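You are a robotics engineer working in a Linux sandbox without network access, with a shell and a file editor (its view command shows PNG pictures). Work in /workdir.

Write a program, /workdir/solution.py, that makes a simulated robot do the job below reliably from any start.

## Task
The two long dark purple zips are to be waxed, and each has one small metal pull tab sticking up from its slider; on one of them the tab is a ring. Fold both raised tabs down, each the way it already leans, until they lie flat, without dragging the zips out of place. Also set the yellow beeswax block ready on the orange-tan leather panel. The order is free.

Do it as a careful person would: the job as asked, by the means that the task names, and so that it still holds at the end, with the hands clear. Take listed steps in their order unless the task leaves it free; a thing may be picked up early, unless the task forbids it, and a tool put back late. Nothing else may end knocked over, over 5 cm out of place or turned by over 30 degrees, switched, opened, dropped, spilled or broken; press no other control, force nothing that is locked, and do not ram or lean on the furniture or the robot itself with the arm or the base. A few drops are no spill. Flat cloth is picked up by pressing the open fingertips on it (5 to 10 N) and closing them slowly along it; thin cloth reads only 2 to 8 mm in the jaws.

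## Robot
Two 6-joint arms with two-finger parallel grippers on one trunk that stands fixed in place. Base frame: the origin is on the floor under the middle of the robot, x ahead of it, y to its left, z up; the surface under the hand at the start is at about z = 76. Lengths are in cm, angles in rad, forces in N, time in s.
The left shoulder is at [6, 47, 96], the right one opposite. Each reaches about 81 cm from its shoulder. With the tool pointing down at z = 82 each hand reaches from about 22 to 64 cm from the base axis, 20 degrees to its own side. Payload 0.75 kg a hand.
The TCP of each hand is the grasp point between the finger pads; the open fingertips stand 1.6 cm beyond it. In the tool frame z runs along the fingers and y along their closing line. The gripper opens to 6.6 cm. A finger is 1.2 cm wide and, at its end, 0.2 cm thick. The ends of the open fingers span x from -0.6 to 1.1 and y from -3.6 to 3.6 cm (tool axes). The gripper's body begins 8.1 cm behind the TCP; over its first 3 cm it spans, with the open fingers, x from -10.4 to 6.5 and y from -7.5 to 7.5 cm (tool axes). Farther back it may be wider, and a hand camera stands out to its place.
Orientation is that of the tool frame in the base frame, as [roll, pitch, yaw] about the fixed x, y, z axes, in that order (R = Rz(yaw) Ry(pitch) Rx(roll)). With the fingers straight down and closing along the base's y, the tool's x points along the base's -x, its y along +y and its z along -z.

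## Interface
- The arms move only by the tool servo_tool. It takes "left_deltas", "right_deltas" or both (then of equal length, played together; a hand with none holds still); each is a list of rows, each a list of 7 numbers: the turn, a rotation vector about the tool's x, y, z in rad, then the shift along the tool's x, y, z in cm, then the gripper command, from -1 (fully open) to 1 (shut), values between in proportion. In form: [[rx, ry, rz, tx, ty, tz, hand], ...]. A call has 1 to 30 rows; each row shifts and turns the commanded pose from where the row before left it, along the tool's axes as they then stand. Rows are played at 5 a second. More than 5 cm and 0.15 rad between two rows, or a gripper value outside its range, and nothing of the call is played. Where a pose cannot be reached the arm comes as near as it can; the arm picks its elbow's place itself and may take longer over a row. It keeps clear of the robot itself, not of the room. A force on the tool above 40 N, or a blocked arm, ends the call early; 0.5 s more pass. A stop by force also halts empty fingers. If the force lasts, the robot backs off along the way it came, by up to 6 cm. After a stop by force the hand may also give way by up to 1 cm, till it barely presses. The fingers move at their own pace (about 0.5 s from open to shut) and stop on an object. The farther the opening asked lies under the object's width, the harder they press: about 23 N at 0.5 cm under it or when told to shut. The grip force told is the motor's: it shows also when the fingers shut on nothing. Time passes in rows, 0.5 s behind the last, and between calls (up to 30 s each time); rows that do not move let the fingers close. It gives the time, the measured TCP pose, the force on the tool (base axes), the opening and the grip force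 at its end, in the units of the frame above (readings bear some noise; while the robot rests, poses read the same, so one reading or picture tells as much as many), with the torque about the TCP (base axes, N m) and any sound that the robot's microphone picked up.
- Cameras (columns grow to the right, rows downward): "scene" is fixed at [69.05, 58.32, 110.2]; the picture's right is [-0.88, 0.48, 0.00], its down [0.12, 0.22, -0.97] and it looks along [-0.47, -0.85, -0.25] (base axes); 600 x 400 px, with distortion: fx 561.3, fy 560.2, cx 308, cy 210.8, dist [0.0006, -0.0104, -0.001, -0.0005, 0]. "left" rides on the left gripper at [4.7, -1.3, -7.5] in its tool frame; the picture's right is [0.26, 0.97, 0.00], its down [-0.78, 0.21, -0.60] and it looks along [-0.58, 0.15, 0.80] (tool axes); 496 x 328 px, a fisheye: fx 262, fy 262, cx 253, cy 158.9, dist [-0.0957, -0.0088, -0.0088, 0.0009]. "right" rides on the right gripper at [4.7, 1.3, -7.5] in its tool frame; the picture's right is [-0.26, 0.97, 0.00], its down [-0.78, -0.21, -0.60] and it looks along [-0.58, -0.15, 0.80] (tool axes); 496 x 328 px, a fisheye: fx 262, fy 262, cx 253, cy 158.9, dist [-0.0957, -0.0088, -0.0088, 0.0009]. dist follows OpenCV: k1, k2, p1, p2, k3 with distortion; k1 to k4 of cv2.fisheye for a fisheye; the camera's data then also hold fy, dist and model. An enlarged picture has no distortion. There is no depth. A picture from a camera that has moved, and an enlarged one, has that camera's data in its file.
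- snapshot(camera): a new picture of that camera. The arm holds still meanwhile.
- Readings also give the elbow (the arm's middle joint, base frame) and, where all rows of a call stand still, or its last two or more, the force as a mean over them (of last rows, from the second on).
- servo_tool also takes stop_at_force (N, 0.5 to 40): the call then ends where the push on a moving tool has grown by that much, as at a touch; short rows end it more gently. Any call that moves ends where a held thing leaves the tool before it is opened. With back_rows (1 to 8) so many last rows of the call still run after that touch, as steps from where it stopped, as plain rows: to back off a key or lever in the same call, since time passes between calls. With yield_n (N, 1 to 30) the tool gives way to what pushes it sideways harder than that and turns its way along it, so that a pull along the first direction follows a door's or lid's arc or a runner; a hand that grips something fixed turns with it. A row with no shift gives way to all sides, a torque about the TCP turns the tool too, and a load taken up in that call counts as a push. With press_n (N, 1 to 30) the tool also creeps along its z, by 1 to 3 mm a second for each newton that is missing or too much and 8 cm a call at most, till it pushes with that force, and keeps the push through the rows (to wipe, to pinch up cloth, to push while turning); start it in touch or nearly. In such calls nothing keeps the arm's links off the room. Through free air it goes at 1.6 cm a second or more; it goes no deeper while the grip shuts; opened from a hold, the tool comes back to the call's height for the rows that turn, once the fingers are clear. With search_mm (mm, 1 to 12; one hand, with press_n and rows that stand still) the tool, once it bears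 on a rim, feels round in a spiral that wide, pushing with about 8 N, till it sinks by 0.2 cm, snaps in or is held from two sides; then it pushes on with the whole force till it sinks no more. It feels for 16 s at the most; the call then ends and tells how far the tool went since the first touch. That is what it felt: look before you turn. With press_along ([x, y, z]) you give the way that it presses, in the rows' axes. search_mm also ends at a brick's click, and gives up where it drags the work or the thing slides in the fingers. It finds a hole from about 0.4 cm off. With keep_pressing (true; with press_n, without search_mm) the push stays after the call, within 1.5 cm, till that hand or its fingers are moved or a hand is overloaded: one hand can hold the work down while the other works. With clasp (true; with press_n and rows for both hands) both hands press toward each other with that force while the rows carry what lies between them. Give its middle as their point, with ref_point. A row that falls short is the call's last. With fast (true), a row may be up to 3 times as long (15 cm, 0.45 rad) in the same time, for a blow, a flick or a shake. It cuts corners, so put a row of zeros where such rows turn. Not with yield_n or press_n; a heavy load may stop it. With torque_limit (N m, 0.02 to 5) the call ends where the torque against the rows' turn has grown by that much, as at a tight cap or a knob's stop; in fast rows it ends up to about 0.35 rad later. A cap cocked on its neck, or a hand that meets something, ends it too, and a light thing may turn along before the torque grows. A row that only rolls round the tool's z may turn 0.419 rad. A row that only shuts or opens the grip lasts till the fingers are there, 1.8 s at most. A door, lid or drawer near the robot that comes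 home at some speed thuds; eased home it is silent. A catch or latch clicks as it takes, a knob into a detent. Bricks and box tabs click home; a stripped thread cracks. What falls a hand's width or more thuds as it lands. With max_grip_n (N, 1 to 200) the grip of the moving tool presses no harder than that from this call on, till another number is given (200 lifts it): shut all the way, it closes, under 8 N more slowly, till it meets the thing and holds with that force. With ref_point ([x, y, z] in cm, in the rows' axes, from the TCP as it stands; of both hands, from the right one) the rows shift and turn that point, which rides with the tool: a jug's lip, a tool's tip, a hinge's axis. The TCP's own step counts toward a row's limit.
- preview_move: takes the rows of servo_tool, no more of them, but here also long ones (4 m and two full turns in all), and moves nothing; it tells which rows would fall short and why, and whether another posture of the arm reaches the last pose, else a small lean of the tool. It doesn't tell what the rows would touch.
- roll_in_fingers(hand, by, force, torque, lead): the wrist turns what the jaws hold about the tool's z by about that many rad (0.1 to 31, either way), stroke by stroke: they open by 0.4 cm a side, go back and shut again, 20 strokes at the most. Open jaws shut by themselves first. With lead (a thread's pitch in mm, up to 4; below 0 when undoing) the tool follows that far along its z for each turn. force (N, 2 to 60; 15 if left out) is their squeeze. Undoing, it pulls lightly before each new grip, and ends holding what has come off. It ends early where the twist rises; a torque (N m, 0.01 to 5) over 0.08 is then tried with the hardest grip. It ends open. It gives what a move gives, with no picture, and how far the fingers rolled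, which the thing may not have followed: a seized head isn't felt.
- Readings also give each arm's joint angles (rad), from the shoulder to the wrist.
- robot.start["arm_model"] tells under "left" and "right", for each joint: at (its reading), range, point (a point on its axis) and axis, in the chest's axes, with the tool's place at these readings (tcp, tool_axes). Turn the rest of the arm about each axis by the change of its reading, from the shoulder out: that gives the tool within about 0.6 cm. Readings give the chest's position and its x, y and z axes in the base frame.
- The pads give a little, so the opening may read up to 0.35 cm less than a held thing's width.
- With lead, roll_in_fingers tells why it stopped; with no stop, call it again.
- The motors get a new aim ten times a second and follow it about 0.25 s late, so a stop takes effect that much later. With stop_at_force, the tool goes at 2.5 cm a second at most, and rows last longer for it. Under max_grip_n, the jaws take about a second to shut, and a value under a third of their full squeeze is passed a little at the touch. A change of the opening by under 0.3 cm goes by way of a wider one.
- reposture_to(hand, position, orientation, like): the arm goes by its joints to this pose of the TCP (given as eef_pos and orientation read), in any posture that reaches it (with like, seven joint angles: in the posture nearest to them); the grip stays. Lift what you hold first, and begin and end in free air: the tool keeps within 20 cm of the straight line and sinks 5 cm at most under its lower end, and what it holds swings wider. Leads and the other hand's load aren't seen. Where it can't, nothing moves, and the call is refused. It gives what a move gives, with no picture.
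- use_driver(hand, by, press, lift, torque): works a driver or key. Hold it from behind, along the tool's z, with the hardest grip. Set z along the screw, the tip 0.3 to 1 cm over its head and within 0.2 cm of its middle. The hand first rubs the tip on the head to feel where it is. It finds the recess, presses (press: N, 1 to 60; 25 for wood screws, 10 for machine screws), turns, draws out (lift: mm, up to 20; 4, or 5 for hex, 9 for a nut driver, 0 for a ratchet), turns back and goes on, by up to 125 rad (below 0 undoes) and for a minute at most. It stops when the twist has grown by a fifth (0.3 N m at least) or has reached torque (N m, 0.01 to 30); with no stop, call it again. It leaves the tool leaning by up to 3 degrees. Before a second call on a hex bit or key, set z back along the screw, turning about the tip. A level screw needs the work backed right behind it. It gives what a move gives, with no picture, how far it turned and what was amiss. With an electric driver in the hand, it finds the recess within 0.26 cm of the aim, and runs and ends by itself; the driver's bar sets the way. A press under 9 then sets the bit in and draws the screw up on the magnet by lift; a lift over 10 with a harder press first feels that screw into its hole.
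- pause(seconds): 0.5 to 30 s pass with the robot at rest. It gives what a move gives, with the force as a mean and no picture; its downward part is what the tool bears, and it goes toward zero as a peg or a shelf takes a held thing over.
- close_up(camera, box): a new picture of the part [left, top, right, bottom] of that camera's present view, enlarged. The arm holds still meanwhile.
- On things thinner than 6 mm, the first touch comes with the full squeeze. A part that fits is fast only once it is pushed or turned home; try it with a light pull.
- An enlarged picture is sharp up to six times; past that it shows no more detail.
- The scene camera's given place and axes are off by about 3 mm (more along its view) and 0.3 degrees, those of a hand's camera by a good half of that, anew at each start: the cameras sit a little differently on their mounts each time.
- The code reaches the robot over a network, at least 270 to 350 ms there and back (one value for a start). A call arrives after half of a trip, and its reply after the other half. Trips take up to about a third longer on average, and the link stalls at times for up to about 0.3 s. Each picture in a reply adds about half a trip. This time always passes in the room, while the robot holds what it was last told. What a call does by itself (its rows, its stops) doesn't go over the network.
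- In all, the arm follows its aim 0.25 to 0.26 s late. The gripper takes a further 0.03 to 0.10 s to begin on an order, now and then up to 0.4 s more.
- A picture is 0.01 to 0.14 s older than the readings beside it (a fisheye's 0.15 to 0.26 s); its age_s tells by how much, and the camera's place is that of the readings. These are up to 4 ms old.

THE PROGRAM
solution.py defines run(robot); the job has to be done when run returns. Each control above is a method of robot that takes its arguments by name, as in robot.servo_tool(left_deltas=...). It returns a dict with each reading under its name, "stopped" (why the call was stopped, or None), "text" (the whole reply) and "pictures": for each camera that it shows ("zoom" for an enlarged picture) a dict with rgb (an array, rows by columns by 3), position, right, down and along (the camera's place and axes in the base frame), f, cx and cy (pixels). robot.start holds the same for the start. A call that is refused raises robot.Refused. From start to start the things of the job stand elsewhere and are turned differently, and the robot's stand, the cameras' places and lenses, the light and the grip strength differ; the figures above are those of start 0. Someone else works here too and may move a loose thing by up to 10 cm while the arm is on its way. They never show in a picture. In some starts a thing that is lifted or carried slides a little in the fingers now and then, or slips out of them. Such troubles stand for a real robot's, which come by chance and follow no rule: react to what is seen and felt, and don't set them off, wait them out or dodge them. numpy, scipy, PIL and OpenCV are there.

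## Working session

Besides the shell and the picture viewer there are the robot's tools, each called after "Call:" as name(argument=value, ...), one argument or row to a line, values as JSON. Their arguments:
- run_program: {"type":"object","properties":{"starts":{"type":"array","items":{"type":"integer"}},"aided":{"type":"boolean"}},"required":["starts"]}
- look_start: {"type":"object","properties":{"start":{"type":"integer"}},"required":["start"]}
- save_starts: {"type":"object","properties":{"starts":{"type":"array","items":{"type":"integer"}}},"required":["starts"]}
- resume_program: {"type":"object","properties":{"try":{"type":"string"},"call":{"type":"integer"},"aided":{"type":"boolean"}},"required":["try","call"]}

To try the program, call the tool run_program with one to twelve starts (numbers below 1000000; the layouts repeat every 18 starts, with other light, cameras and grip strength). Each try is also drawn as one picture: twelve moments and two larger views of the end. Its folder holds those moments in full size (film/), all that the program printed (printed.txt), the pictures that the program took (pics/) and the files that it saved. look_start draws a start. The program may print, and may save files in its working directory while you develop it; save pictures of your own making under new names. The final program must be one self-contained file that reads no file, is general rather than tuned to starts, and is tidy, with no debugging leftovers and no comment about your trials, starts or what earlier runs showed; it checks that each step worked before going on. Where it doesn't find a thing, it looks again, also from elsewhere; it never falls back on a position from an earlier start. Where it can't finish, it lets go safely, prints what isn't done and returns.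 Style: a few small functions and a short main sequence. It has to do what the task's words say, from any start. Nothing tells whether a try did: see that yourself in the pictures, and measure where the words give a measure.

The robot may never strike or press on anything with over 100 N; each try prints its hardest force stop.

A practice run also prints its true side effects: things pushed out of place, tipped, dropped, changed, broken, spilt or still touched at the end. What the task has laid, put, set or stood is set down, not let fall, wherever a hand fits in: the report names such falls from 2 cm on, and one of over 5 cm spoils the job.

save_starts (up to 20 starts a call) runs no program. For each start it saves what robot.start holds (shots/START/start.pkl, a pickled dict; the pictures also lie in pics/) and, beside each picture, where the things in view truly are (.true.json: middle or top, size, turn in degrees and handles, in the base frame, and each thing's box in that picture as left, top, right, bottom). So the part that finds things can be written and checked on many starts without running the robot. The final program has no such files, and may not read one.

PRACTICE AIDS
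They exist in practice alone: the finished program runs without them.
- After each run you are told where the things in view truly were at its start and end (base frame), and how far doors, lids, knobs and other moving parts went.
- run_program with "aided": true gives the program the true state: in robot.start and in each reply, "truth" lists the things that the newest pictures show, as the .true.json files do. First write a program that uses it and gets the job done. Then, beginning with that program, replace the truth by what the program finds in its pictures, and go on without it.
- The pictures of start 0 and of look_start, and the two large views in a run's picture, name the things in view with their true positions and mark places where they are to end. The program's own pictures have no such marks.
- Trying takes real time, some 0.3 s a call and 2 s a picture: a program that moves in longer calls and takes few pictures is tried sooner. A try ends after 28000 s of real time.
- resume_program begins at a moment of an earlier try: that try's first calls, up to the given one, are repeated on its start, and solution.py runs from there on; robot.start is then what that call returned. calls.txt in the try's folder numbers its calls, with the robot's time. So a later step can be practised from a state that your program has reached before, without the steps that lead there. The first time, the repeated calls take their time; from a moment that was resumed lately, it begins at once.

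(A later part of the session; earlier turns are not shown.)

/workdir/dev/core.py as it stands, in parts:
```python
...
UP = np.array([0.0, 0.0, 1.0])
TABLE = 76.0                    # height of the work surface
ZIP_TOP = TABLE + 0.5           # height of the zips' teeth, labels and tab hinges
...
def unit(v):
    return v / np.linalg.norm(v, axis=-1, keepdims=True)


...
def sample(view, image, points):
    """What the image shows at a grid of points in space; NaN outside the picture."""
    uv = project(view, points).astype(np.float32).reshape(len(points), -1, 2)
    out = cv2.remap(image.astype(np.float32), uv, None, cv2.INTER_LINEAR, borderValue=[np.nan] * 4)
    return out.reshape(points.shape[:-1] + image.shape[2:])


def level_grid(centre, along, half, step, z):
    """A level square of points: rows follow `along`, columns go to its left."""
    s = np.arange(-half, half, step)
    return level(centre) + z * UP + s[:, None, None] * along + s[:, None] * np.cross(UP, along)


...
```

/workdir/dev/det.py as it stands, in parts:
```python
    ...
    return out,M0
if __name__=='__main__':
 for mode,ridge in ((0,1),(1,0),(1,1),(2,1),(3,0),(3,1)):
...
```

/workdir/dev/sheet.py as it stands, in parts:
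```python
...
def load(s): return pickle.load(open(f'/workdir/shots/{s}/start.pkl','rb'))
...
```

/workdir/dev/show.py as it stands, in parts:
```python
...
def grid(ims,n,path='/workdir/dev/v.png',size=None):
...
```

View /workdir/dev/v.png

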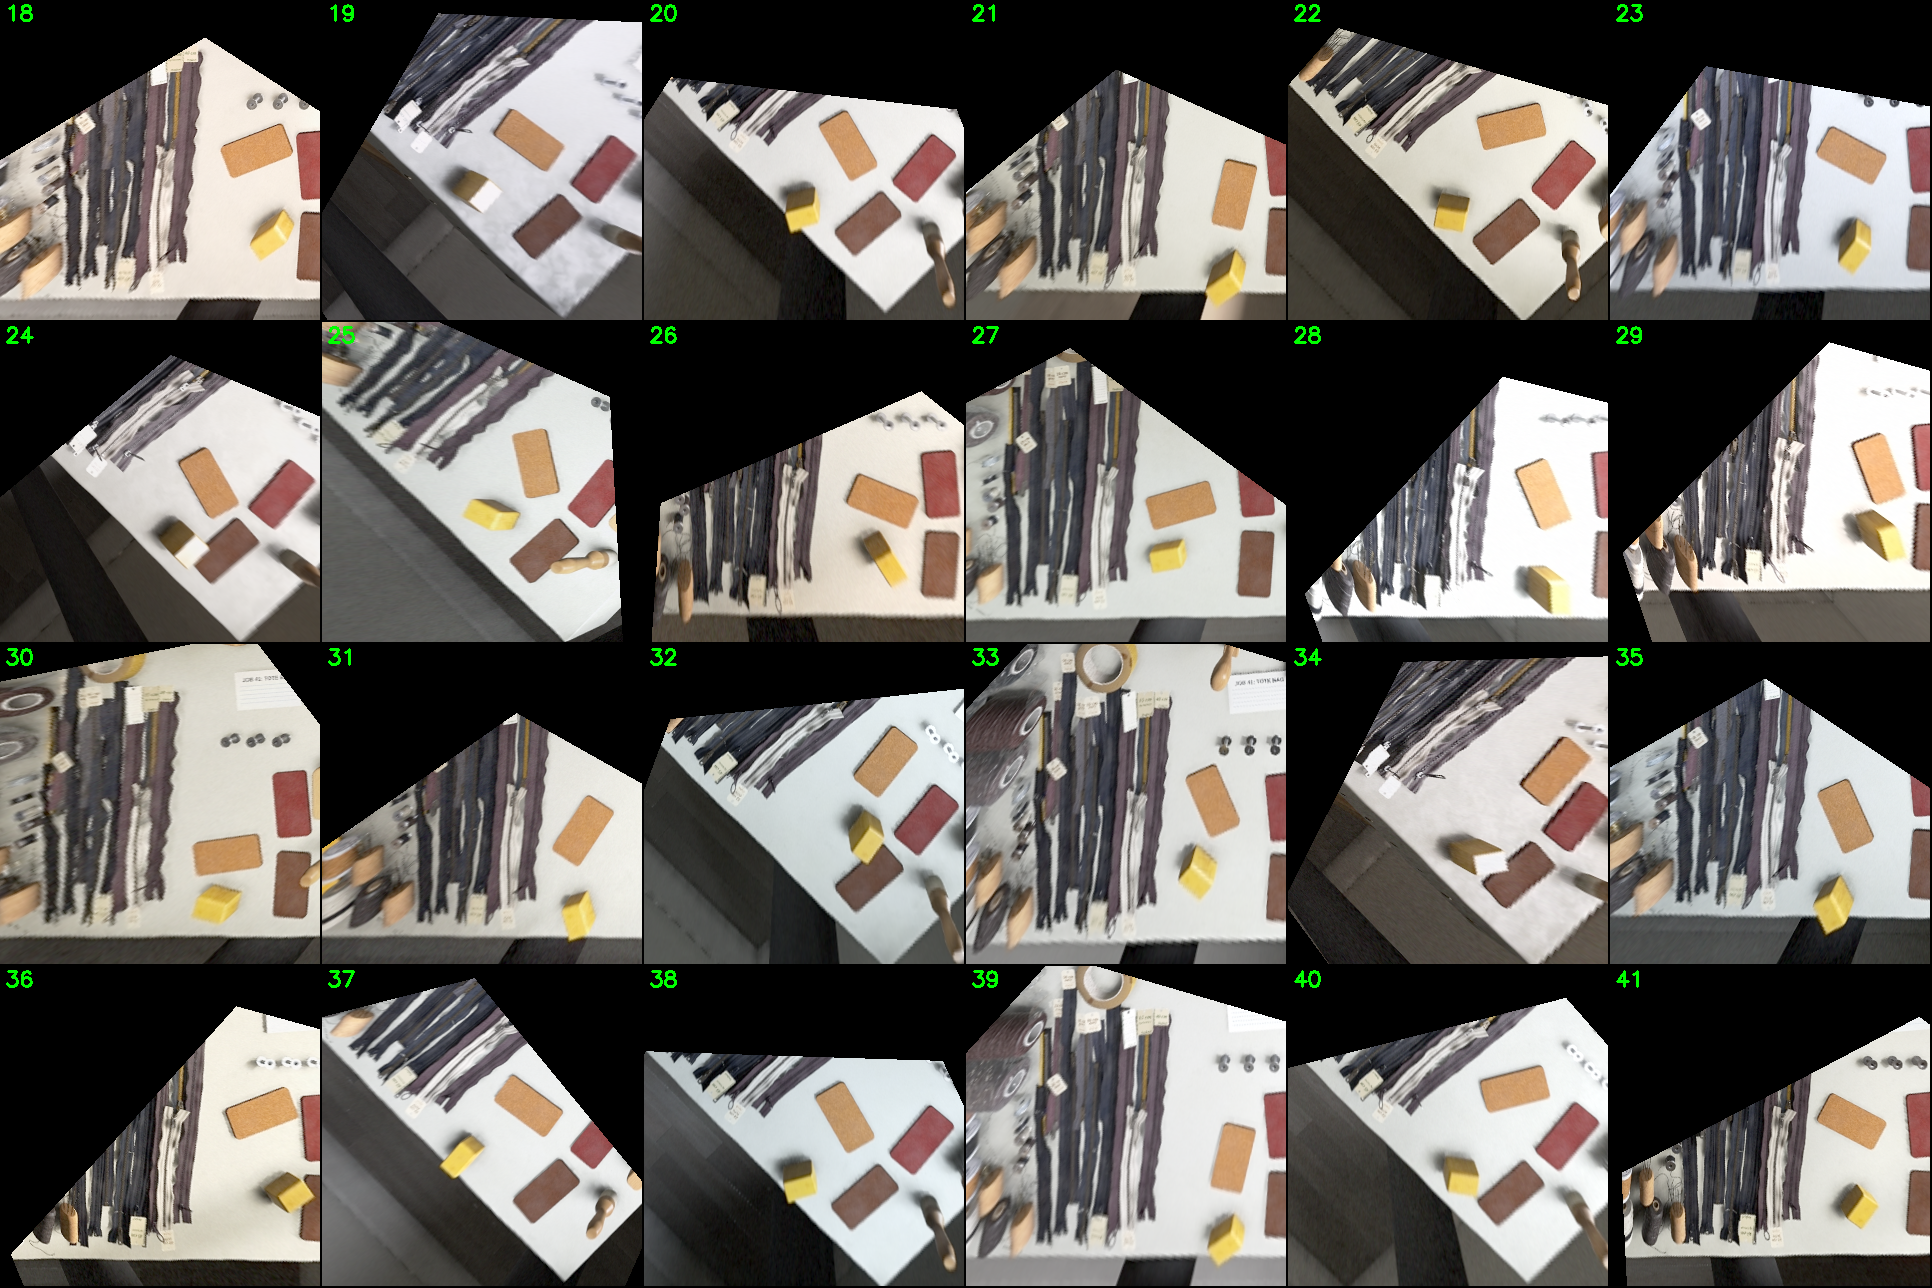

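```bash
cd /workdir/dev; cat > truth.py <<'E'
import json,numpy as np
def things(k):
    T=[]
    for c in ('scene','left','right'):
        T+=json.load(open(f'/workdir/shots/{k}/pics/000_{c}.true.json'))['things']
    return T
PAN={0:(54.8,-19.9,-159),1:(55.8,-8.8,-36),2:(54.4,-8.4,-60),3:(45.4,-21.6,77),4:(59.5,-13.2,-166),5:(52.8,-16.6,152),6:(52,-9.3,119),7:(55.9,-11,-79),8:(48.6,-15.1,158),9:(47.8,-11.7,-165),10:(50,-18,-67),11:(54.7,-21,110),12:(41.9,-13.7,-172),13:(46.8,-20.4,-124),14:(61.3,-15.8,-129),15:(53.4,-17.3,113),16:(58.7,-19.5,48),17:(50.2,-15.4,-65)}
def truth(k):
    T=things(k)
    H={tuple(t['pivot']):t for t in T if t['name']=='zip pull' and t['now']>30}
    H=sorted(H.values(),key=lambda t:t['centre'][2])
    w=[t for t in T if t['name']=='beeswax block'][0]
    b=-np.array(H[0]['axis']); b[2]=0; b/=np.linalg.norm(b); a=np.cross(b,[0,0,1.])
    p=PAN[k%18]
    return dict(hinges=np.array([t['pivot'] for t in H]),a=a,b=b,wax=np.array(w['centre']),wyaw=w['yaw'],panel=np.array([p[0],p[1],76.15]),pyaw=p[2]+90)
E
cat > col.py <<'E'
from core import *; from sheet import load; from truth import *
np.set_printoptions(precision=2,suppress=True,linewidth=200)
def med(v,c,r=0.5,z=None):
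    g=level_grid(c,np.array([1.,0,0]),r,r/4,c[2]); return np.nanmedian(sample(v,v['rgb'],g),(0,1))
import colorsys
for s in range(72):
    v=load(s)['pictures']['scene']; t=truth(s)
    g=level_grid(np.array([50.,0,0]),np.array([1.,0,0]),35,0.25,TABLE)
    f=sample(v,v['rgb'],g); f=f[np.isfinite(f[...,0])]
    lum=f.mean(1); white=np.median(f[lum>0.8*np.percentile(lum,90)],0)
    def d(c):
        c=c/white; h,s_,v_=colorsys.rgb_to_hsv(*c); return f'{h*360:4.0f} {s_:.2f} {v_:.2f}'
    h=t['hinges']
    print(s,white.round(),'| purple',d(med(v,h[0]+5*t['a']-0.9*t['b'],0.3)),'|',d(med(v,h[1]+5*t['a']+0.5*t['b'],0.3)),'| black',d(med(v,h[1]+9*t['a']+7*t['b'],1)),'| wax',d(med(v,t['wax']+UP,1)),'| panel',d(med(v,t['panel'],1)))
E
python col.py 2>/dev/null
```

```text
0 [255. 254. 244.] | purple  332 0.04 0.87 |   19 0.39 0.19 | black    7 0.19 0.20 | wax   56 0.48 1.00 | panel   24 0.71 0.93
1 [232. 243. 252.] | purple  298 0.19 0.21 |  314 0.22 0.30 | black  222 0.25 0.17 | wax   45 0.76 1.02 | panel   26 0.65 0.82
2 [236. 238. 237.] | purple  301 0.19 0.23 |  316 0.21 0.32 | black  nan nan nan | wax   46 0.73 1.04 | panel   27 0.64 0.86
3 [252. 253. 252.] | purple  313 0.19 0.20 |  325 0.18 0.13 | black  219 0.13 0.16 | wax   47 0.69 1.01 | panel   28 0.63 0.86
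4 [247. 247. 232.] | purple  337 0.24 0.22 |  351 0.22 0.14 | black  246 0.08 0.11 | wax   49 0.67 1.03 | panel   26 0.69 0.79
5 [220. 212. 200.] | purple  326 0.21 0.17 |  323 0.27 0.25 | black  229 0.30 0.17 | wax   47 0.68 1.15 | panel   27 0.68 0.71
6 [252. 233. 211.] | purple  336 0.25 0.23 |  340 0.25 0.36 | black  242 0.18 0.23 | wax   51 0.71 1.01 | panel   28 0.68 0.89
7 [216. 221. 222.] | purple  301 0.17 0.20 |  312 0.22 0.25 | black  226 0.24 0.19 | wax   45 0.75 1.06 | panel   26 0.65 0.80
8 [244. 234. 215.] | purple  339 0.24 0.25 |  338 0.24 0.35 | black  234 0.19 0.19 | wax   47 0.69 1.04 | panel   28 0.67 0.83
9 [238. 243. 241.] | purple  312 0.18 0.23 |  325 0.18 0.31 | black  227 0.15 0.19 | wax   46 0.70 1.06 | panel   26 0.64 0.79
10 [219. 210. 204.] | purple  313 0.22 0.18 |  325 0.23 0.31 | black  230 0.29 0.22 | wax   46 0.77 1.07 | panel   26 0.67 0.82
11 [248. 248. 242.] | purple  320 0.20 0.21 |  322 0.20 0.16 | black  234 0.15 0.18 | wax   48 0.74 1.02 | panel   26 0.65 0.83
12 [222. 216. 204.] | purple  325 0.25 0.20 |  333 0.24 0.29 | black  234 0.21 0.20 | wax   46 0.78 1.07 | panel   26 0.69 0.82
13 [231. 228. 224.] | purple  326 0.22 0.24 |  329 0.22 0.35 | black  232 0.25 0.24 | wax   46 0.71 1.06 | panel   28 0.66 0.85
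14 [234. 225. 216.] | purple  319 0.22 0.24 |  323 0.23 0.36 | black  231 0.23 0.22 | wax   47 0.77 1.09 | panel   26 0.68 0.83
15 [233. 233. 230.] | purple  314 0.22 0.19 |  324 0.21 0.25 | black  242 0.13 0.17 | wax   46 0.75 1.08 | panel   26 0.67 0.83
16 [237. 233. 218.] | purple  309 0.10 0.32 |  330 0.21 0.32 | black  229 0.21 0.24 | wax   47 0.66 1.02 | panel   27 0.66 0.84
17 [253. 249. 238.] | purple  324 0.20 0.21 |  326 0.23 0.33 | black  229 0.21 0.22 | wax   52 0.66 1.01 | panel   27 0.67 0.83
18 [237. 220. 203.] | purple  347 0.27 0.22 |  360 0.08 0.54 | black  251 0.10 0.19 | wax   47 0.67 1.05 | panel   27 0.68 0.85
19 [203. 201. 209.] | purple  298 0.20 0.19 |  293 0.10 0.13 | black  244 0.17 0.19 | wax   35 0.03 1.19 | panel   25 0.66 0.75
20 [225. 221. 217.] | purple  320 0.24 0.18 |  324 0.21 0.22 | black  nan nan nan | wax   46 0.76 1.03 | panel   26 0.67 0.81
21 [213. 210. 195.] | purple  328 0.23 0.18 |  333 0.25 0.27 | black  233 0.19 0.17 | wax   45 0.79 1.05 | panel   26 0.67 0.83
22 [215. 209. 192.] | purple  330 0.23 0.19 |  332 0.20 0.27 | black  232 0.18 0.18 | wax   44 0.79 0.98 | panel   27 0.69 0.85
23 [208. 213. 224.] | purple  305 0.20 0.17 |  312 0.20 0.24 | black  234 0.29 0.19 | wax   44 0.77 1.04 | panel   26 0.66 0.83
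24 [218. 212. 206.] | purple  303 0.12 0.36 |  308 0.09 0.28 | black  nan nan nan | wax   95 0.03 1.11 | panel   26 0.67 0.79
25 [209. 214. 210.] | purple  314 0.21 0.19 |  337 0.20 0.27 | black  235 0.16 0.18 | wax   46 0.75 1.06 | panel   27 0.66 0.85
26 [225. 213. 194.] | purple  326 0.24 0.18 |  329 0.19 0.25 | black  238 0.19 0.16 | wax   44 0.79 1.04 | panel   26 0.69 0.77
27 [199. 203. 195.] | purple  330 0.21 0.21 |  353 0.04 0.90 | black  224 0.10 0.18 | wax   46 0.75 1.11 | panel   27 0.69 0.81
28 [255. 255. 255.] | purple  290 0.13 0.35 |  339 0.04 0.18 | black  224 0.22 0.29 | wax   60 0.37 1.00 | panel   31 0.58 0.99
29 [255. 254. 253.] | purple  337 0.23 0.28 |  356 0.15 0.18 | black  269 0.11 0.25 | wax   54 0.57 1.00 | panel   27 0.64 0.98
30 [201. 196. 179.] | purple  335 0.29 0.19 |  351 0.24 0.29 | black  250 0.12 0.15 | wax   46 0.79 1.04 | panel   27 0.70 0.83
31 [217. 215. 204.] | purple  323 0.24 0.19 |  337 0.24 0.24 | black  247 0.17 0.14 | wax   46 0.74 1.07 | panel   27 0.68 0.84
32 [188. 200. 201.] | purple  297 0.16 0.21 |  300 0.16 0.16 | black  225 0.25 0.21 | wax   42 0.70 1.10 | panel   26 0.67 0.81
33 [204. 206. 200.] | purple  316 0.21 0.20 |  324 0.24 0.28 | black  236 0.20 0.17 | wax   46 0.76 1.08 | panel   25 0.66 0.80
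34 [211. 204. 200.] | purple  318 0.12 0.32 |   26 0.19 0.06 | black  293 0.05 0.28 | wax  214 0.06 1.18 | panel   26 0.68 0.82
35 [199. 207. 208.] | purple  304 0.21 0.18 |  311 0.19 0.26 | black  220 0.17 0.16 | wax   43 0.78 1.02 | panel   26 0.66 0.79
36 [236. 229. 208.] | purple  338 0.26 0.22 |  355 0.26 0.19 | black  241 0.09 0.17 | wax   44 0.75 0.94 | panel   28 0.68 0.83
37 [218. 220. 218.] | purple  310 0.22 0.20 |  319 0.23 0.31 | black  228 0.28 0.23 | wax   45 0.78 1.07 | panel   26 0.66 0.82
38 [201. 215. 220.] | purple  302 0.21 0.16 |  320 0.22 0.25 | black  nan nan nan | wax   45 0.78 1.02 | panel   26 0.67 0.81
39 [221. 222. 220.] | purple  321 0.21 0.19 |  326 0.21 0.26 | black  244 0.17 0.19 | wax   46 0.75 1.05 | panel   26 0.66 0.83
40 [228. 232. 231.] | purple  315 0.19 0.20 |  320 0.17 0.23 | black  nan nan nan | wax   45 0.74 1.00 | panel   26 0.67 0.80
41 [214. 213. 201.] | purple  329 0.24 0.17 |  327 0.19 0.25 | black  244 0.15 0.17 | wax   46 0.79 1.05 | panel   26 0.69 0.82
42 [219. 229. 227.] | purple  309 0.15 0.23 |  323 0.22 0.36 | black  232 0.26 0.24 | wax   46 0.71 1.11 | panel   26 0.65 0.84
43 [220. 221. 213.] | purple  338 0.23 0.25 |  352 0.23 0.11 | black  nan nan nan | wax   47 0.70 1.06 | panel   28 0.68 0.85
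44 [245. 246. 244.] | purple  312 0.21 0.22 |  316 0.21 0.29 | black  237 0.21 0.19 | wax   49 0.73 1.04 | panel   26 0.66 0.84
45 [217. 204. 185.] | purple  356 0.23 0.18 |  346 0.07 0.69 | black  253 0.10 0.18 | wax   46 0.78 1.06 | panel   26 0.70 0.81
46 [225. 226. 228.] | purple  315 0.20 0.19 |  333 0.09 0.52 | black  233 0.18 0.20 | wax   45 0.75 1.04 | panel   26 0.65 0.83
47 [238. 235. 221.] | purple  337 0.24 0.21 |  354 0.10 0.17 | black  258 0.13 0.15 | wax   49 0.58 1.00 | panel   25 0.66 0.77
48 [206. 208. 205.] | purple  320 0.22 0.25 |  320 0.24 0.31 | black  255 0.15 0.17 | wax   46 0.77 1.10 | panel   25 0.67 0.82
49 [220. 215. 199.] | purple  333 0.22 0.22 |  334 0.23 0.30 | black  238 0.16 0.20 | wax   46 0.72 1.04 | panel   28 0.68 0.85
50 [243. 243. 229.] | purple  329 0.24 0.19 |  332 0.20 0.23 | black  230 0.21 0.19 | wax   49 0.70 1.05 | panel   29 0.66 0.90
51 [216. 222. 219.] | purple  305 0.16 0.20 |  309 0.15 0.12 | black  226 0.18 0.15 | wax   44 0.77 1.04 | panel   26 0.67 0.80
52 [214. 214. 199.] | purple  323 0.23 0.22 |  332 0.23 0.30 | black  238 0.19 0.19 | wax   45 0.80 1.03 | panel   27 0.68 0.87
53 [228. 220. 205.] | purple  329 0.25 0.22 |  333 0.22 0.36 | black  236 0.24 0.25 | wax   46 0.76 1.06 | panel   28 0.67 0.86
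54 [204. 207. 202.] | purple  320 0.23 0.19 |  325 0.21 0.22 | black  228 0.20 0.17 | wax   46 0.75 1.09 | panel   26 0.67 0.85
55 [185. 190. 186.] | purple  311 0.25 0.16 |  319 0.24 0.31 | black  227 0.30 0.22 | wax   46 0.77 1.09 | panel   26 0.67 0.82
56 [240. 231. 216.] | purple  305 0.10 0.35 |   29 0.09 0.10 | black  236 0.10 0.30 | wax  220 0.09 1.16 | panel   26 0.68 0.79
57 [206. 211. 204.] | purple  325 0.22 0.15 |  339 0.24 0.26 | black  232 0.24 0.17 | wax   46 0.71 1.14 | panel   26 0.68 0.89
58 [219. 222. 215.] | purple  320 0.20 0.23 |  320 0.21 0.35 | black  227 0.25 0.24 | wax   44 0.76 1.00 | panel   26 0.65 0.85
59 [213. 237. 247.] | purple  323 0.22 0.22 |  318 0.21 0.30 | black  230 0.19 0.20 | wax   45 0.74 1.07 | panel   26 0.66 0.82
```

```bash
cd /workdir/dev; sed -i 's/    T=things(k)/    T=things(k%18)/' truth.py; cat > find.py <<'E'
from core import *
from collections import namedtuple

# Hue (degrees), saturation and brightness from and to, taking the table for white.
PURPLE = (280, 0.07, 0.08), (365, 0.42, 0.45)
YELLOW = (36, 0.25, 0.15), (72, 1.0, 2.0)
ORANGE = (19, 0.40, 0.55), (36, 0.9, 2.0)
WAX = np.array([6.0, 4.0, 2.0])
PANEL = np.array([13.0, 6.6, 0.3])

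def coloured(view, grid, colour):
    """Which points of the grid the view shows in that colour."""
    rgb = np.nan_to_num(sample(view, ndi.gaussian_filter(view["rgb"], (0.6, 0.6, 0)), grid))
    grey = rgb.min(-1)
    white = np.median(rgb[grey >= 0.8 * np.percentile(grey, 97)], 0)
    hsv = cv2.cvtColor(rgb / np.maximum(white, 1), cv2.COLOR_RGB2HSV)
    hsv[..., 0] += 360 * (hsv[..., 0] < 10)
    return ((hsv >= colour[0]) & (hsv <= colour[1])).all(-1)

def patches(mask, join):
    labels, n = ndi.label(ndi.binary_dilation(mask, iterations=join))
    return [mask & (labels == i + 1) for i in range(n)]

def find_zips(view, grid, dbg=None):
    step = np.linalg.norm(grid[1,0]-grid[0,0])
    mask = ndi.binary_opening(coloured(view, grid, PURPLE), iterations=2)
    patch = max(patches(mask, int(2/step)), key=np.sum, default=mask)
    grey = np.sqrt(sample(view, view["rgb"].mean(2), grid))
    slopes = np.nan_to_num(np.stack(np.gradient(grey), -1))[ndi.binary_dilation(patch, iterations=int(1/step))]
    i, j = np.linalg.eigh(slopes.T @ slopes)[1][:, 0]
    along = unit(i * (grid[1, 0] - grid[0, 0]) + j * (grid[0, 1] - grid[0, 0]))
    points = grid[patch]
    along *= np.sign(along @ points.mean(0))
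    end = np.percentile(points @ along, 1)
    near = points[points @ along < end + 9]
    side = np.cross(UP, along)
    lo, hi = np.percentile(near @ side, [3, 97])
    if dbg is not None: dbg.update(mask=mask, patch=patch, width=hi-lo, area=patch.sum()*step*step)
    return along * (end + 2.0) + side * (lo + hi) / 2 + ZIP_TOP * UP, along

if __name__=='__main__':
    import sys
    from sheet import load; from truth import *; from show import grid as sheet
    np.set_printoptions(precision=1,suppress=True,linewidth=200)
    G=level_grid(np.array([52.,0,0]),np.array([-1.,0,0]),36,0.2,TABLE+0.2)
    ims=[]
    for s in range(72):
        v=load(s)['pictures']['scene']; t=truth(s); d={}
        c,a=find_zips(v,G,d); e=c-t['hinges'].mean(0)
        print(s,np.array([e@t['a'],e@t['b'],np.degrees(np.arcsin(a@t['b'])),d['width'],d['area']]),end=' | ' if s%3<2 else '\n')
        im=np.nan_to_num(sample(v,v['rgb'],G)); im=(255*(im/255)**0.6).astype(np.uint8); im[d['mask']]=(255,0,0); im[d['patch']]=(255,0,255); cv2.putText(im,str(s),(5,20),0,0.7,(0,255,0),2)
        ims.append(im)
    import pickle; pickle.dump(ims,open('ims.pkl','wb'))
E
python find.py
```

```text
0 [ -0.7   6.1  -2.7  18.8 194.4] | 1 [ 0.2 -3.2 -0.2  3.1 48.1] | 2 [ 0.6 -3.5  0.3  3.2 47.6]
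3 [ 1.5 -0.4 -1.7  7.6 91.5] | 4 [ 1.4 -2.9 -2.   3.  77.2] | 5 [ -0.6   0.4  -7.    9.2 193.9]
6 [ 2.  -2.9 -2.2  3.1 68.5] | 7 [ -2.7   1.5  -6.6   9.8 174.2] | 8 [ -1.7  -0.1  -4.2   8.6 162.1]
9 [ -3.1   1.2  -5.9   9.2 193.5] | 10 [ -0.8  -0.3  -4.    8.4 158. ] | 11 [ -1.1  -0.1  -1.7   7.8 128. ]
12 [ -1.1   0.5  -4.7   8.7 132.6] | 13 [ -1.2  -0.1  -4.1   8.6 134.1] | 14 [ 0.9 -3.2 -1.   3.2 83.5]
15 [ -1.1   1.   -5.8   9.  219.7] | 16 [ 0.2 -3.6 -0.8  3.  81.1] | 17 [ -1.3   0.3  -4.7   9.2 198.3]
18 [ -2.8   1.9  -7.8   9.9 299.8] | 19 [ 2.3 -2.9 -6.1  3.3 78.2] | 20 [ 1.7 -2.8  0.2  3.1 40.7]
21 [ -1.8   0.7  -7.1   9.2 206.6] | 22 [ 0.3 -2.7 -2.3  3.  66.9] | 23 [ -0.6   0.7  -5.4   8.7 185.3]
24 [ 1.  -2.8 -4.5  3.2 60.4] | 25 [ -2.2   1.4  -5.1  10.  177.4] | 26 [  0.8  -0.4  -2.7   7.9 114.1]
27 [ -1.7   1.5  -5.1   9.1 217.8] | 28 [  1.3  -1.2  -1.5   7.8 111.8] | 29 [  1.3  -1.1  -0.6   7.8 113.9]
30 [ -1.    2.   -9.1   9.7 229.7] | 31 [ -1.5   1.   -6.3   9.2 211.3] | 32 [ 0.6 -3.6 -1.1  3.  71.8]
33 [ -2.3   0.7  -6.4   8.9 217.4] | 34 [ 1.9 -3.5 -6.2  3.  82.2] | 35 [ -2.8   1.5  -7.6   9.3 213.9]
36 [  1.1  -0.2  -3.4   7.9 128.8] | 37 [ 1.8 -3.  -3.   3.1 65. ] | 38 [ 0.4 -2.9 -0.9  3.  47. ]
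39 [ -0.8   0.8  -5.3   8.9 213.4] | 40 [ 1.4 -3.  -1.6  2.9 83.2] | 41 [ -0.2  -0.1  -3.2   7.9 122.9]
42 [ 1.4 -3.6 -0.6  3.2 54.1] | 43 [ 1.6 -2.6 -3.   3.2 73.2] | 44 [ -1.8   0.5  -5.    8.8 170.5]
45 [ -2.2   2.1  -6.2   9.9 250.2] | 46 [ -1.1   2.2  -4.4  10.4 267.3] | 47 [  0.9  -3.6  -2.    2.9 127.5]
48 [ -1.1  -0.   -3.3   9.8 211. ] | 49 [ -0.9   0.6  -4.8   8.9 175.9] | 50 [ 1.3 -2.9 -1.7  3.  80. ]
51 [  0.2   0.3  -3.1   7.9 128.2] | 52 [ 0.7 -2.9 -1.2  3.2 84.8] | 53 [ -0.9   0.   -3.7   8.4 107.4]
54 [ -2.1   0.8  -5.3   8.9 211.8] | 55 [ -1.6   0.   -2.2   9.  159.7] | 56 [ 2.1 -3.4 -6.8  3.2 38.6]
57 [ -1.3   0.7  -7.6   9.5 219.2] | 58 [ 0.1 -3.4 -0.9  3.2 84.9] | 59 [ -0.2  -0.4  -2.9   8.  134.4]
60 [  1.2  -2.3  -2.5   3.2 115.3] | 61 [ 0.7 -3.2 -0.8  3.1 59. ] | 62 [ -2.    0.9  -6.9   9.9 248.8]
63 [ -1.1   1.   -6.5   9.8 272.9] | 64 [ -1.9   1.4  -4.3   9.7 249.6] | 65 [ -1.5  -0.3  -4.6   8.8 192.8]
66 [ -1.8   0.1  -4.8   8.7 116.6] | 67 [ -1.6   1.7  -5.4   9.7 238. ] | 68 [ 1.5 -2.7 -1.8  3.  74.6]
69 [  0.4   0.3  -2.1   7.9 120.8] | 70 [ 0.7 -3.3  1.2  2.8 24.5] | 71 [ -0.3   0.7  -6.3   8.8 198.4]
```

```bash
cd /workdir/dev; python - <<'E'
import pickle; from show import grid
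ims=pickle.load(open('ims.pkl','rb'))
grid([ims[i] for i in (0,1,2,3,4,6,16,18,19,24,28,29,30,34,46,47,56,60,63,70)],5)
E
```

```text
(no output)
```

View /workdir/dev/v.png

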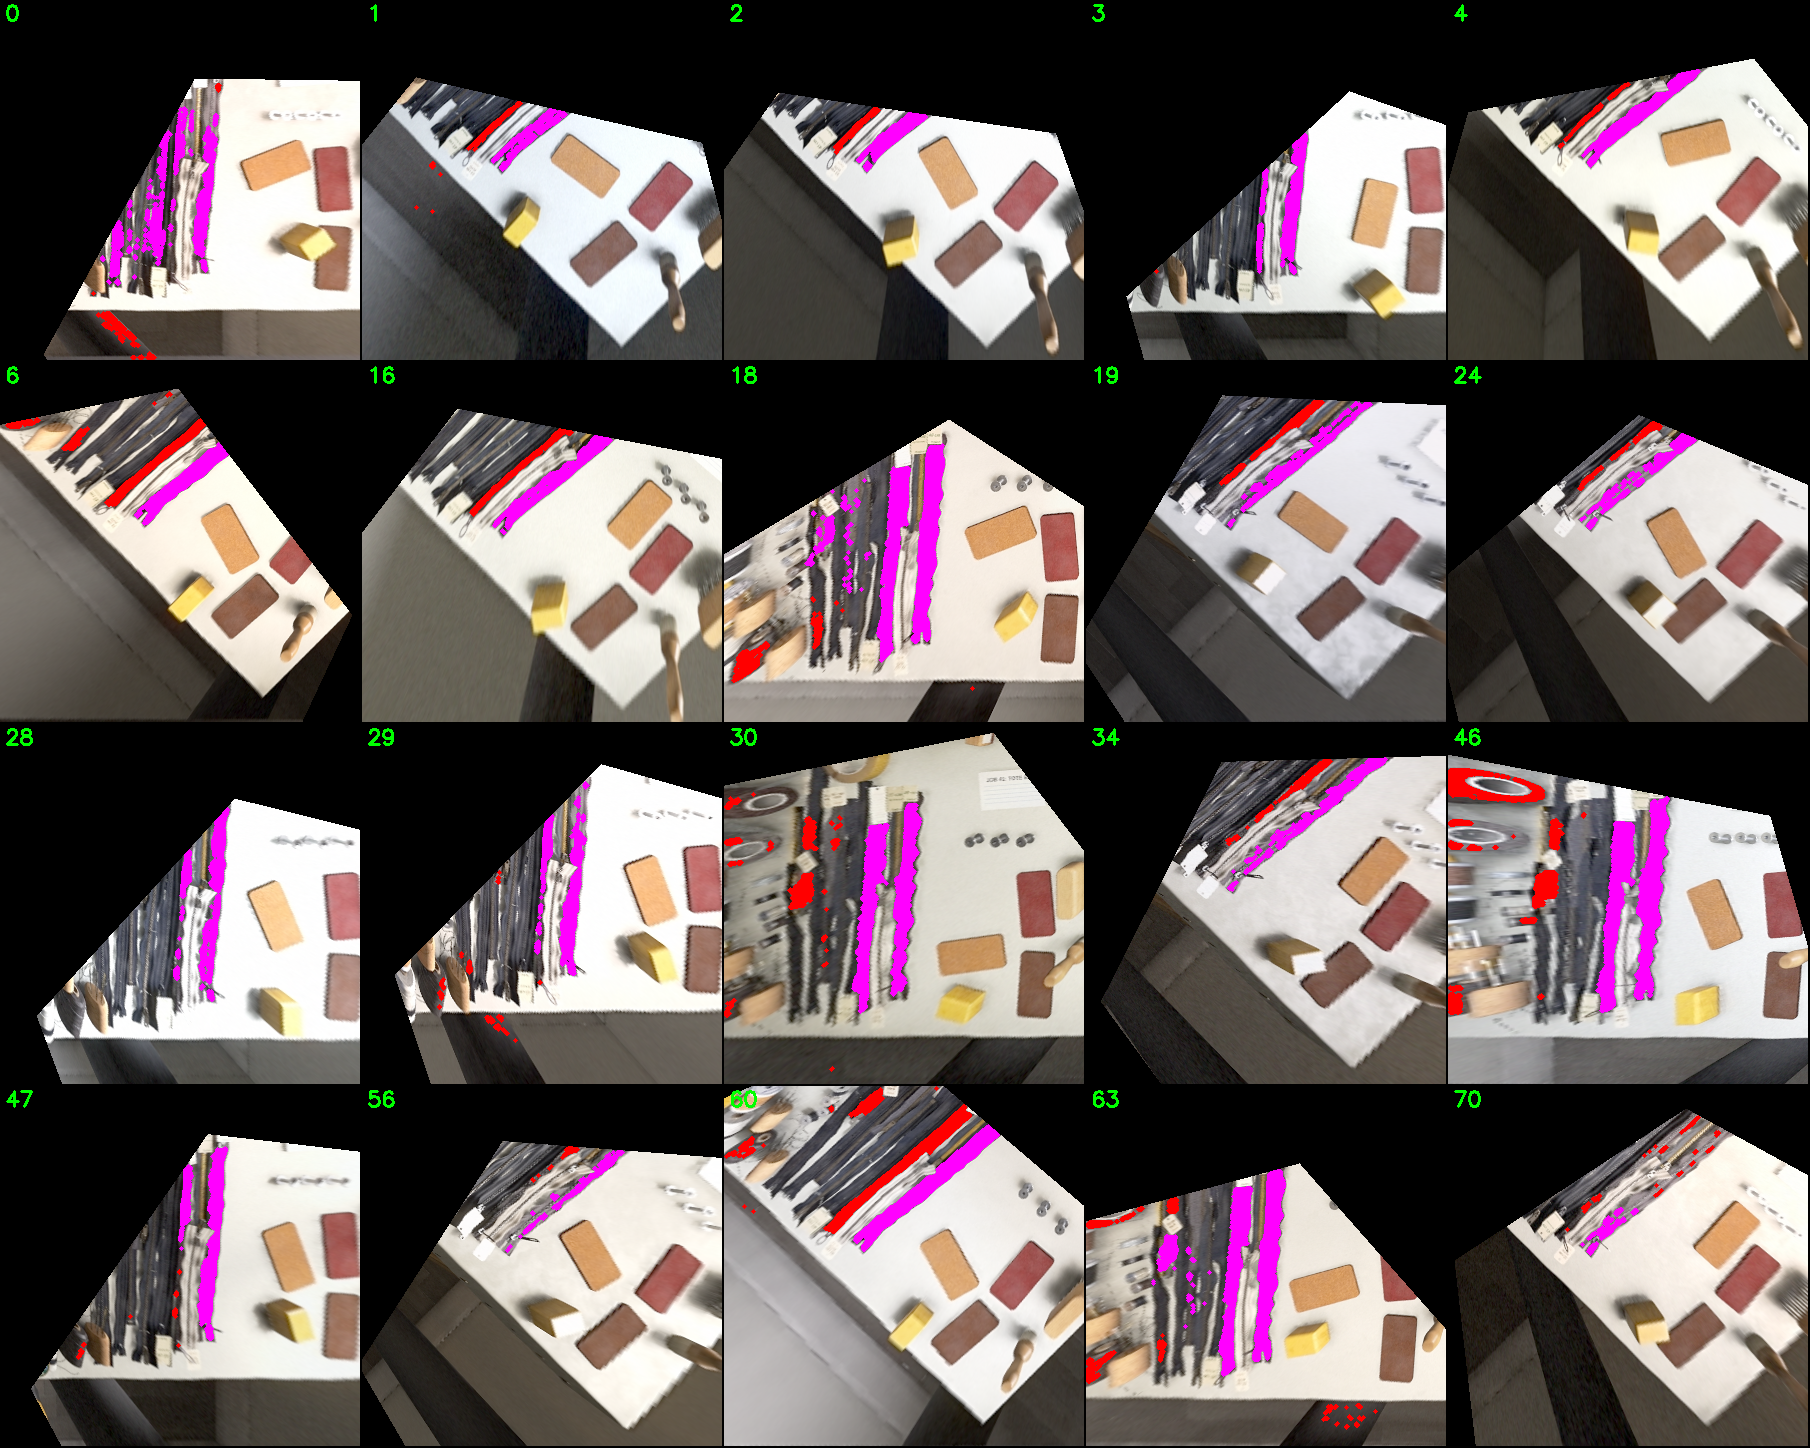

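```bash
cd /workdir/dev; cat > find2.py <<'E'
from core import *
STEP=0.2
def flatten(view, grid):
    """The view's colours at the grid's points, taking the table for white; black outside the picture."""
    rgb = np.nan_to_num(sample(view, ndi.gaussian_filter(view["rgb"].astype(np.float32), (0.6, 0.6, 0)), grid))
    grey = rgb.min(-1)
    return rgb / np.maximum(np.median(rgb[grey >= 0.8 * np.percentile(grey, 97)], 0), 1)

def purpleness(rgb):
    top = rgb.max(-1) + 0.03
    tinge = ((rgb[..., 0] + rgb[..., 2]) / 2 - rgb[..., 1]) / top
    return np.clip((tinge - 0.04) / 0.07, 0, 1) * (top < 0.55) * (rgb.min(-1) > 0.5 * top) * (rgb[..., 0] > rgb[..., 1])

def find_zips(view, dbg):
    middle, ahead = np.array([52., 0, 0]), np.array([1., 0, 0])
    rgb = flatten(view, level_grid(middle, ahead, 36, STEP, TABLE+0.2))
    weight = ndi.gaussian_filter(purpleness(rgb), 2 / STEP) ** 2 * ndi.binary_erosion(rgb.any(-1), iterations=3)
    slopes = np.reshape(np.gradient(np.sqrt(rgb.mean(-1))) * weight, (2, -1))
    along = np.append(np.linalg.eigh(slopes @ slopes.T)[1][:, 0], 0)
    along *= np.sign(along[0])
    grid = level_grid(middle, along, 36, STEP, TABLE+0.2)
    rgb = flatten(view, grid)
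    def mean(image, first, last):
        kernel = np.ones((round((last - first) / STEP), round(9 / STEP)), np.float32)
        out = ndi.uniform_filter(image.astype(float), kernel.shape, mode='constant')
        return ndi.shift(out, (-(first + last) / 2 / STEP, 0), order=0)
    p = purpleness(rgb)
    score = mean(p, 0, 12) * mean(rgb.min(-1) > 0.55, -5, -1) ** 2
    i, j = np.unravel_index(score.argmax(), score.shape)
    s2 = score.copy(); s2[np.linalg.norm(grid-grid[i,j],axis=2)<9]=0
    dbg.update(p=p, rgb=rgb, ij=(i,j), score=score.max(), second=s2.max())
    return grid[i, j] + 2.0 * along, along

if __name__=='__main__':
    import sys
    from sheet import load; from truth import *; from show import grid as sheet
    np.set_printoptions(precision=2,suppress=True,linewidth=200)
    ims=[];E=[]
    for s in range(72):
        v=load(s)['pictures']['scene']; t=truth(s); d={}
        c,a=find_zips(v,d); e=c-t['hinges'].mean(0)
        E.append([e@t['a'],e@t['b'],np.degrees(np.arcsin(a@t['b'])),d['score'],d['second']])
        print(s,np.array(E[-1]),end=' | ' if s%3<2 else '\n')
        im=np.clip(220*d['rgb']**0.6,0,255); im=(im*(1-d['p'][...,None])+d['p'][...,None]*[255,0,255]).astype(np.uint8); cv2.circle(im,d['ij'][::-1],5,(0,255,0),2); cv2.putText(im,str(s),(5,20),0,0.7,(0,255,0),2)
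        ims.append(im)
    E=np.array(E); print(E.min(0),E.mean(0),E.max(0))
    import pickle; pickle.dump(ims,open('ims.pkl','wb'))
E
python find2.py
```

```text
0 [-0.07  1.18 -3.26  0.34  0.3 ] | 1 [-1.72 -0.75 -0.75  0.44  0.35] | 2 [-1.26 -1.01 -0.05  0.43  0.36]
3 [-0.75 -0.76 -2.7   0.29  0.22] | 4 [-0.48 -0.83 -3.05  0.32  0.14] | 5 [-0.58  0.68 -5.38  0.37  0.15]
6 [-0.35  0.13 -2.48  0.43  0.2 ] | 7 [-1.92  1.52 -5.9   0.38  0.17] | 8 [-2.37 -0.19 -4.65  0.4   0.16]
9 [-3.72  1.77 -6.34  0.38  0.24] | 10 [-1.   -0.56 -3.92  0.42  0.2 ] | 11 [-1.74 -0.56 -2.88  0.37  0.15]
12 [-1.02  0.9  -5.84  0.39  0.15] | 13 [-1.38 -0.1  -4.05  0.43  0.18] | 14 [-0.96 -0.91 -1.6   0.44  0.21]
15 [-1.72  1.46 -5.6   0.41  0.17] | 16 [-1.6  -1.3  -1.43  0.35  0.14] | 17 [-1.53  0.72 -4.86  0.41  0.16]
18 [-2.81  2.81 -6.82  0.36  0.21] | 19 [-0.18 -0.04 -6.32  0.29  0.19] | 20 [-0.2  -0.39 -0.3   0.39  0.12]
21 [-0.96  1.07 -5.86  0.33  0.16] | 22 [-2.13 -0.38 -2.72  0.38  0.16] | 23 [-0.6   0.55 -5.61  0.36  0.15]
24 [-0.74  0.04 -6.52  0.21  0.09] | 25 [-1.87  1.56 -4.31  0.35  0.17] | 26 [-0.85 -0.93 -3.37  0.29  0.15]
27 [-2.    1.81 -4.73  0.41  0.16] | 28 [-0.63 -1.13 -0.31  0.26  0.15] | 29 [-0.82 -0.63 -0.18  0.32  0.15]
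30 [-1.22  2.73 -9.37  0.3   0.16] | 31 [-1.46  1.42 -5.65  0.36  0.15] | 32 [-1.45 -1.44 -2.31  0.36  0.15]
33 [ -2.21   2.28 -13.68   0.33   0.16] | 34 [-0.07 -0.47 -6.13  0.18  0.16] | 35 [-2.35  1.19 -6.4   0.35  0.16]
36 [-1.44 -0.5  -4.62  0.3   0.14] | 37 [-0.53 -0.25 -2.66  0.45  0.17] | 38 [-1.62 -0.71 -1.29  0.39  0.15]
39 [ -0.86   1.78 -10.     0.35   0.15] | 40 [-0.77 -0.85 -2.59  0.33  0.14] | 41 [-0.6  -0.31 -4.15  0.37  0.15]
42 [-0.7  -1.16 -0.87  0.45  0.15] | 43 [-0.24 -0.63 -3.25  0.34  0.15] | 44 [-1.85  0.73 -5.71  0.39  0.21]
45 [-2.51  2.74 -4.95  0.39  0.19] | 46 [-0.85  1.76  3.15  0.42  0.23] | 47 [-1.54 -1.54 -2.19  0.25  0.15]
48 [-1.58  0.45 -3.18  0.43  0.2 ] | 49 [-0.69  0.9  -5.51  0.37  0.15] | 50 [-1.3  -0.4  -2.87  0.34  0.16]
51 [-0.38  0.17 -4.47  0.36  0.14] | 52 [-1.61 -0.43 -2.31  0.42  0.17] | 53 [-1.16 -0.13 -3.96  0.42  0.16]
54 [-2.33  1.21 -5.29  0.38  0.16] | 55 [-1.84  0.04 -3.06  0.42  0.17] | 56 [ 1.31 -5.35 -8.78  0.09  0.05]
57 [-1.19  0.98 -6.13  0.32  0.15] | 58 [-1.88 -0.85 -2.04  0.42  0.17] | 59 [-1.2  -0.62 -3.7   0.38  0.15]
60 [-1.37  0.36 -2.35  0.46  0.17] | 61 [-0.97 -0.91 -1.57  0.39  0.16] | 62 [-1.97  1.67 -5.47  0.4   0.19]
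63 [-1.41  1.23 -5.52  0.38  0.16] | 64 [-2.08  1.27 -3.76  0.41  0.17] | 65 [-1.78  0.11 -4.75  0.36  0.15]
66 [-2.15 -0.   -4.66  0.42  0.18] | 67 [-2.19  2.25 -3.72  0.41  0.18] | 68 [-0.68 -0.62 -3.02  0.3   0.14]
69 [-0.54  0.06 -3.44  0.31  0.13] | 70 [-0.73 -0.31 -1.68  0.23  0.08] | 71 [-0.14  1.14 -6.4   0.34  0.19]
[ -3.72  -5.35 -13.68   0.09   0.05] [-1.25  0.2  -4.06  0.36  0.17] [1.31 2.81 3.15 0.46 0.36]
```

```bash
cd /workdir/dev; python - <<'E'
import pickle; from show import grid
ims=pickle.load(open('ims.pkl','rb'))
grid([ims[i] for i in (0,1,2,3,33,34,39,46,56,9,18,30)],4)
E
```

```text
(no output)
```

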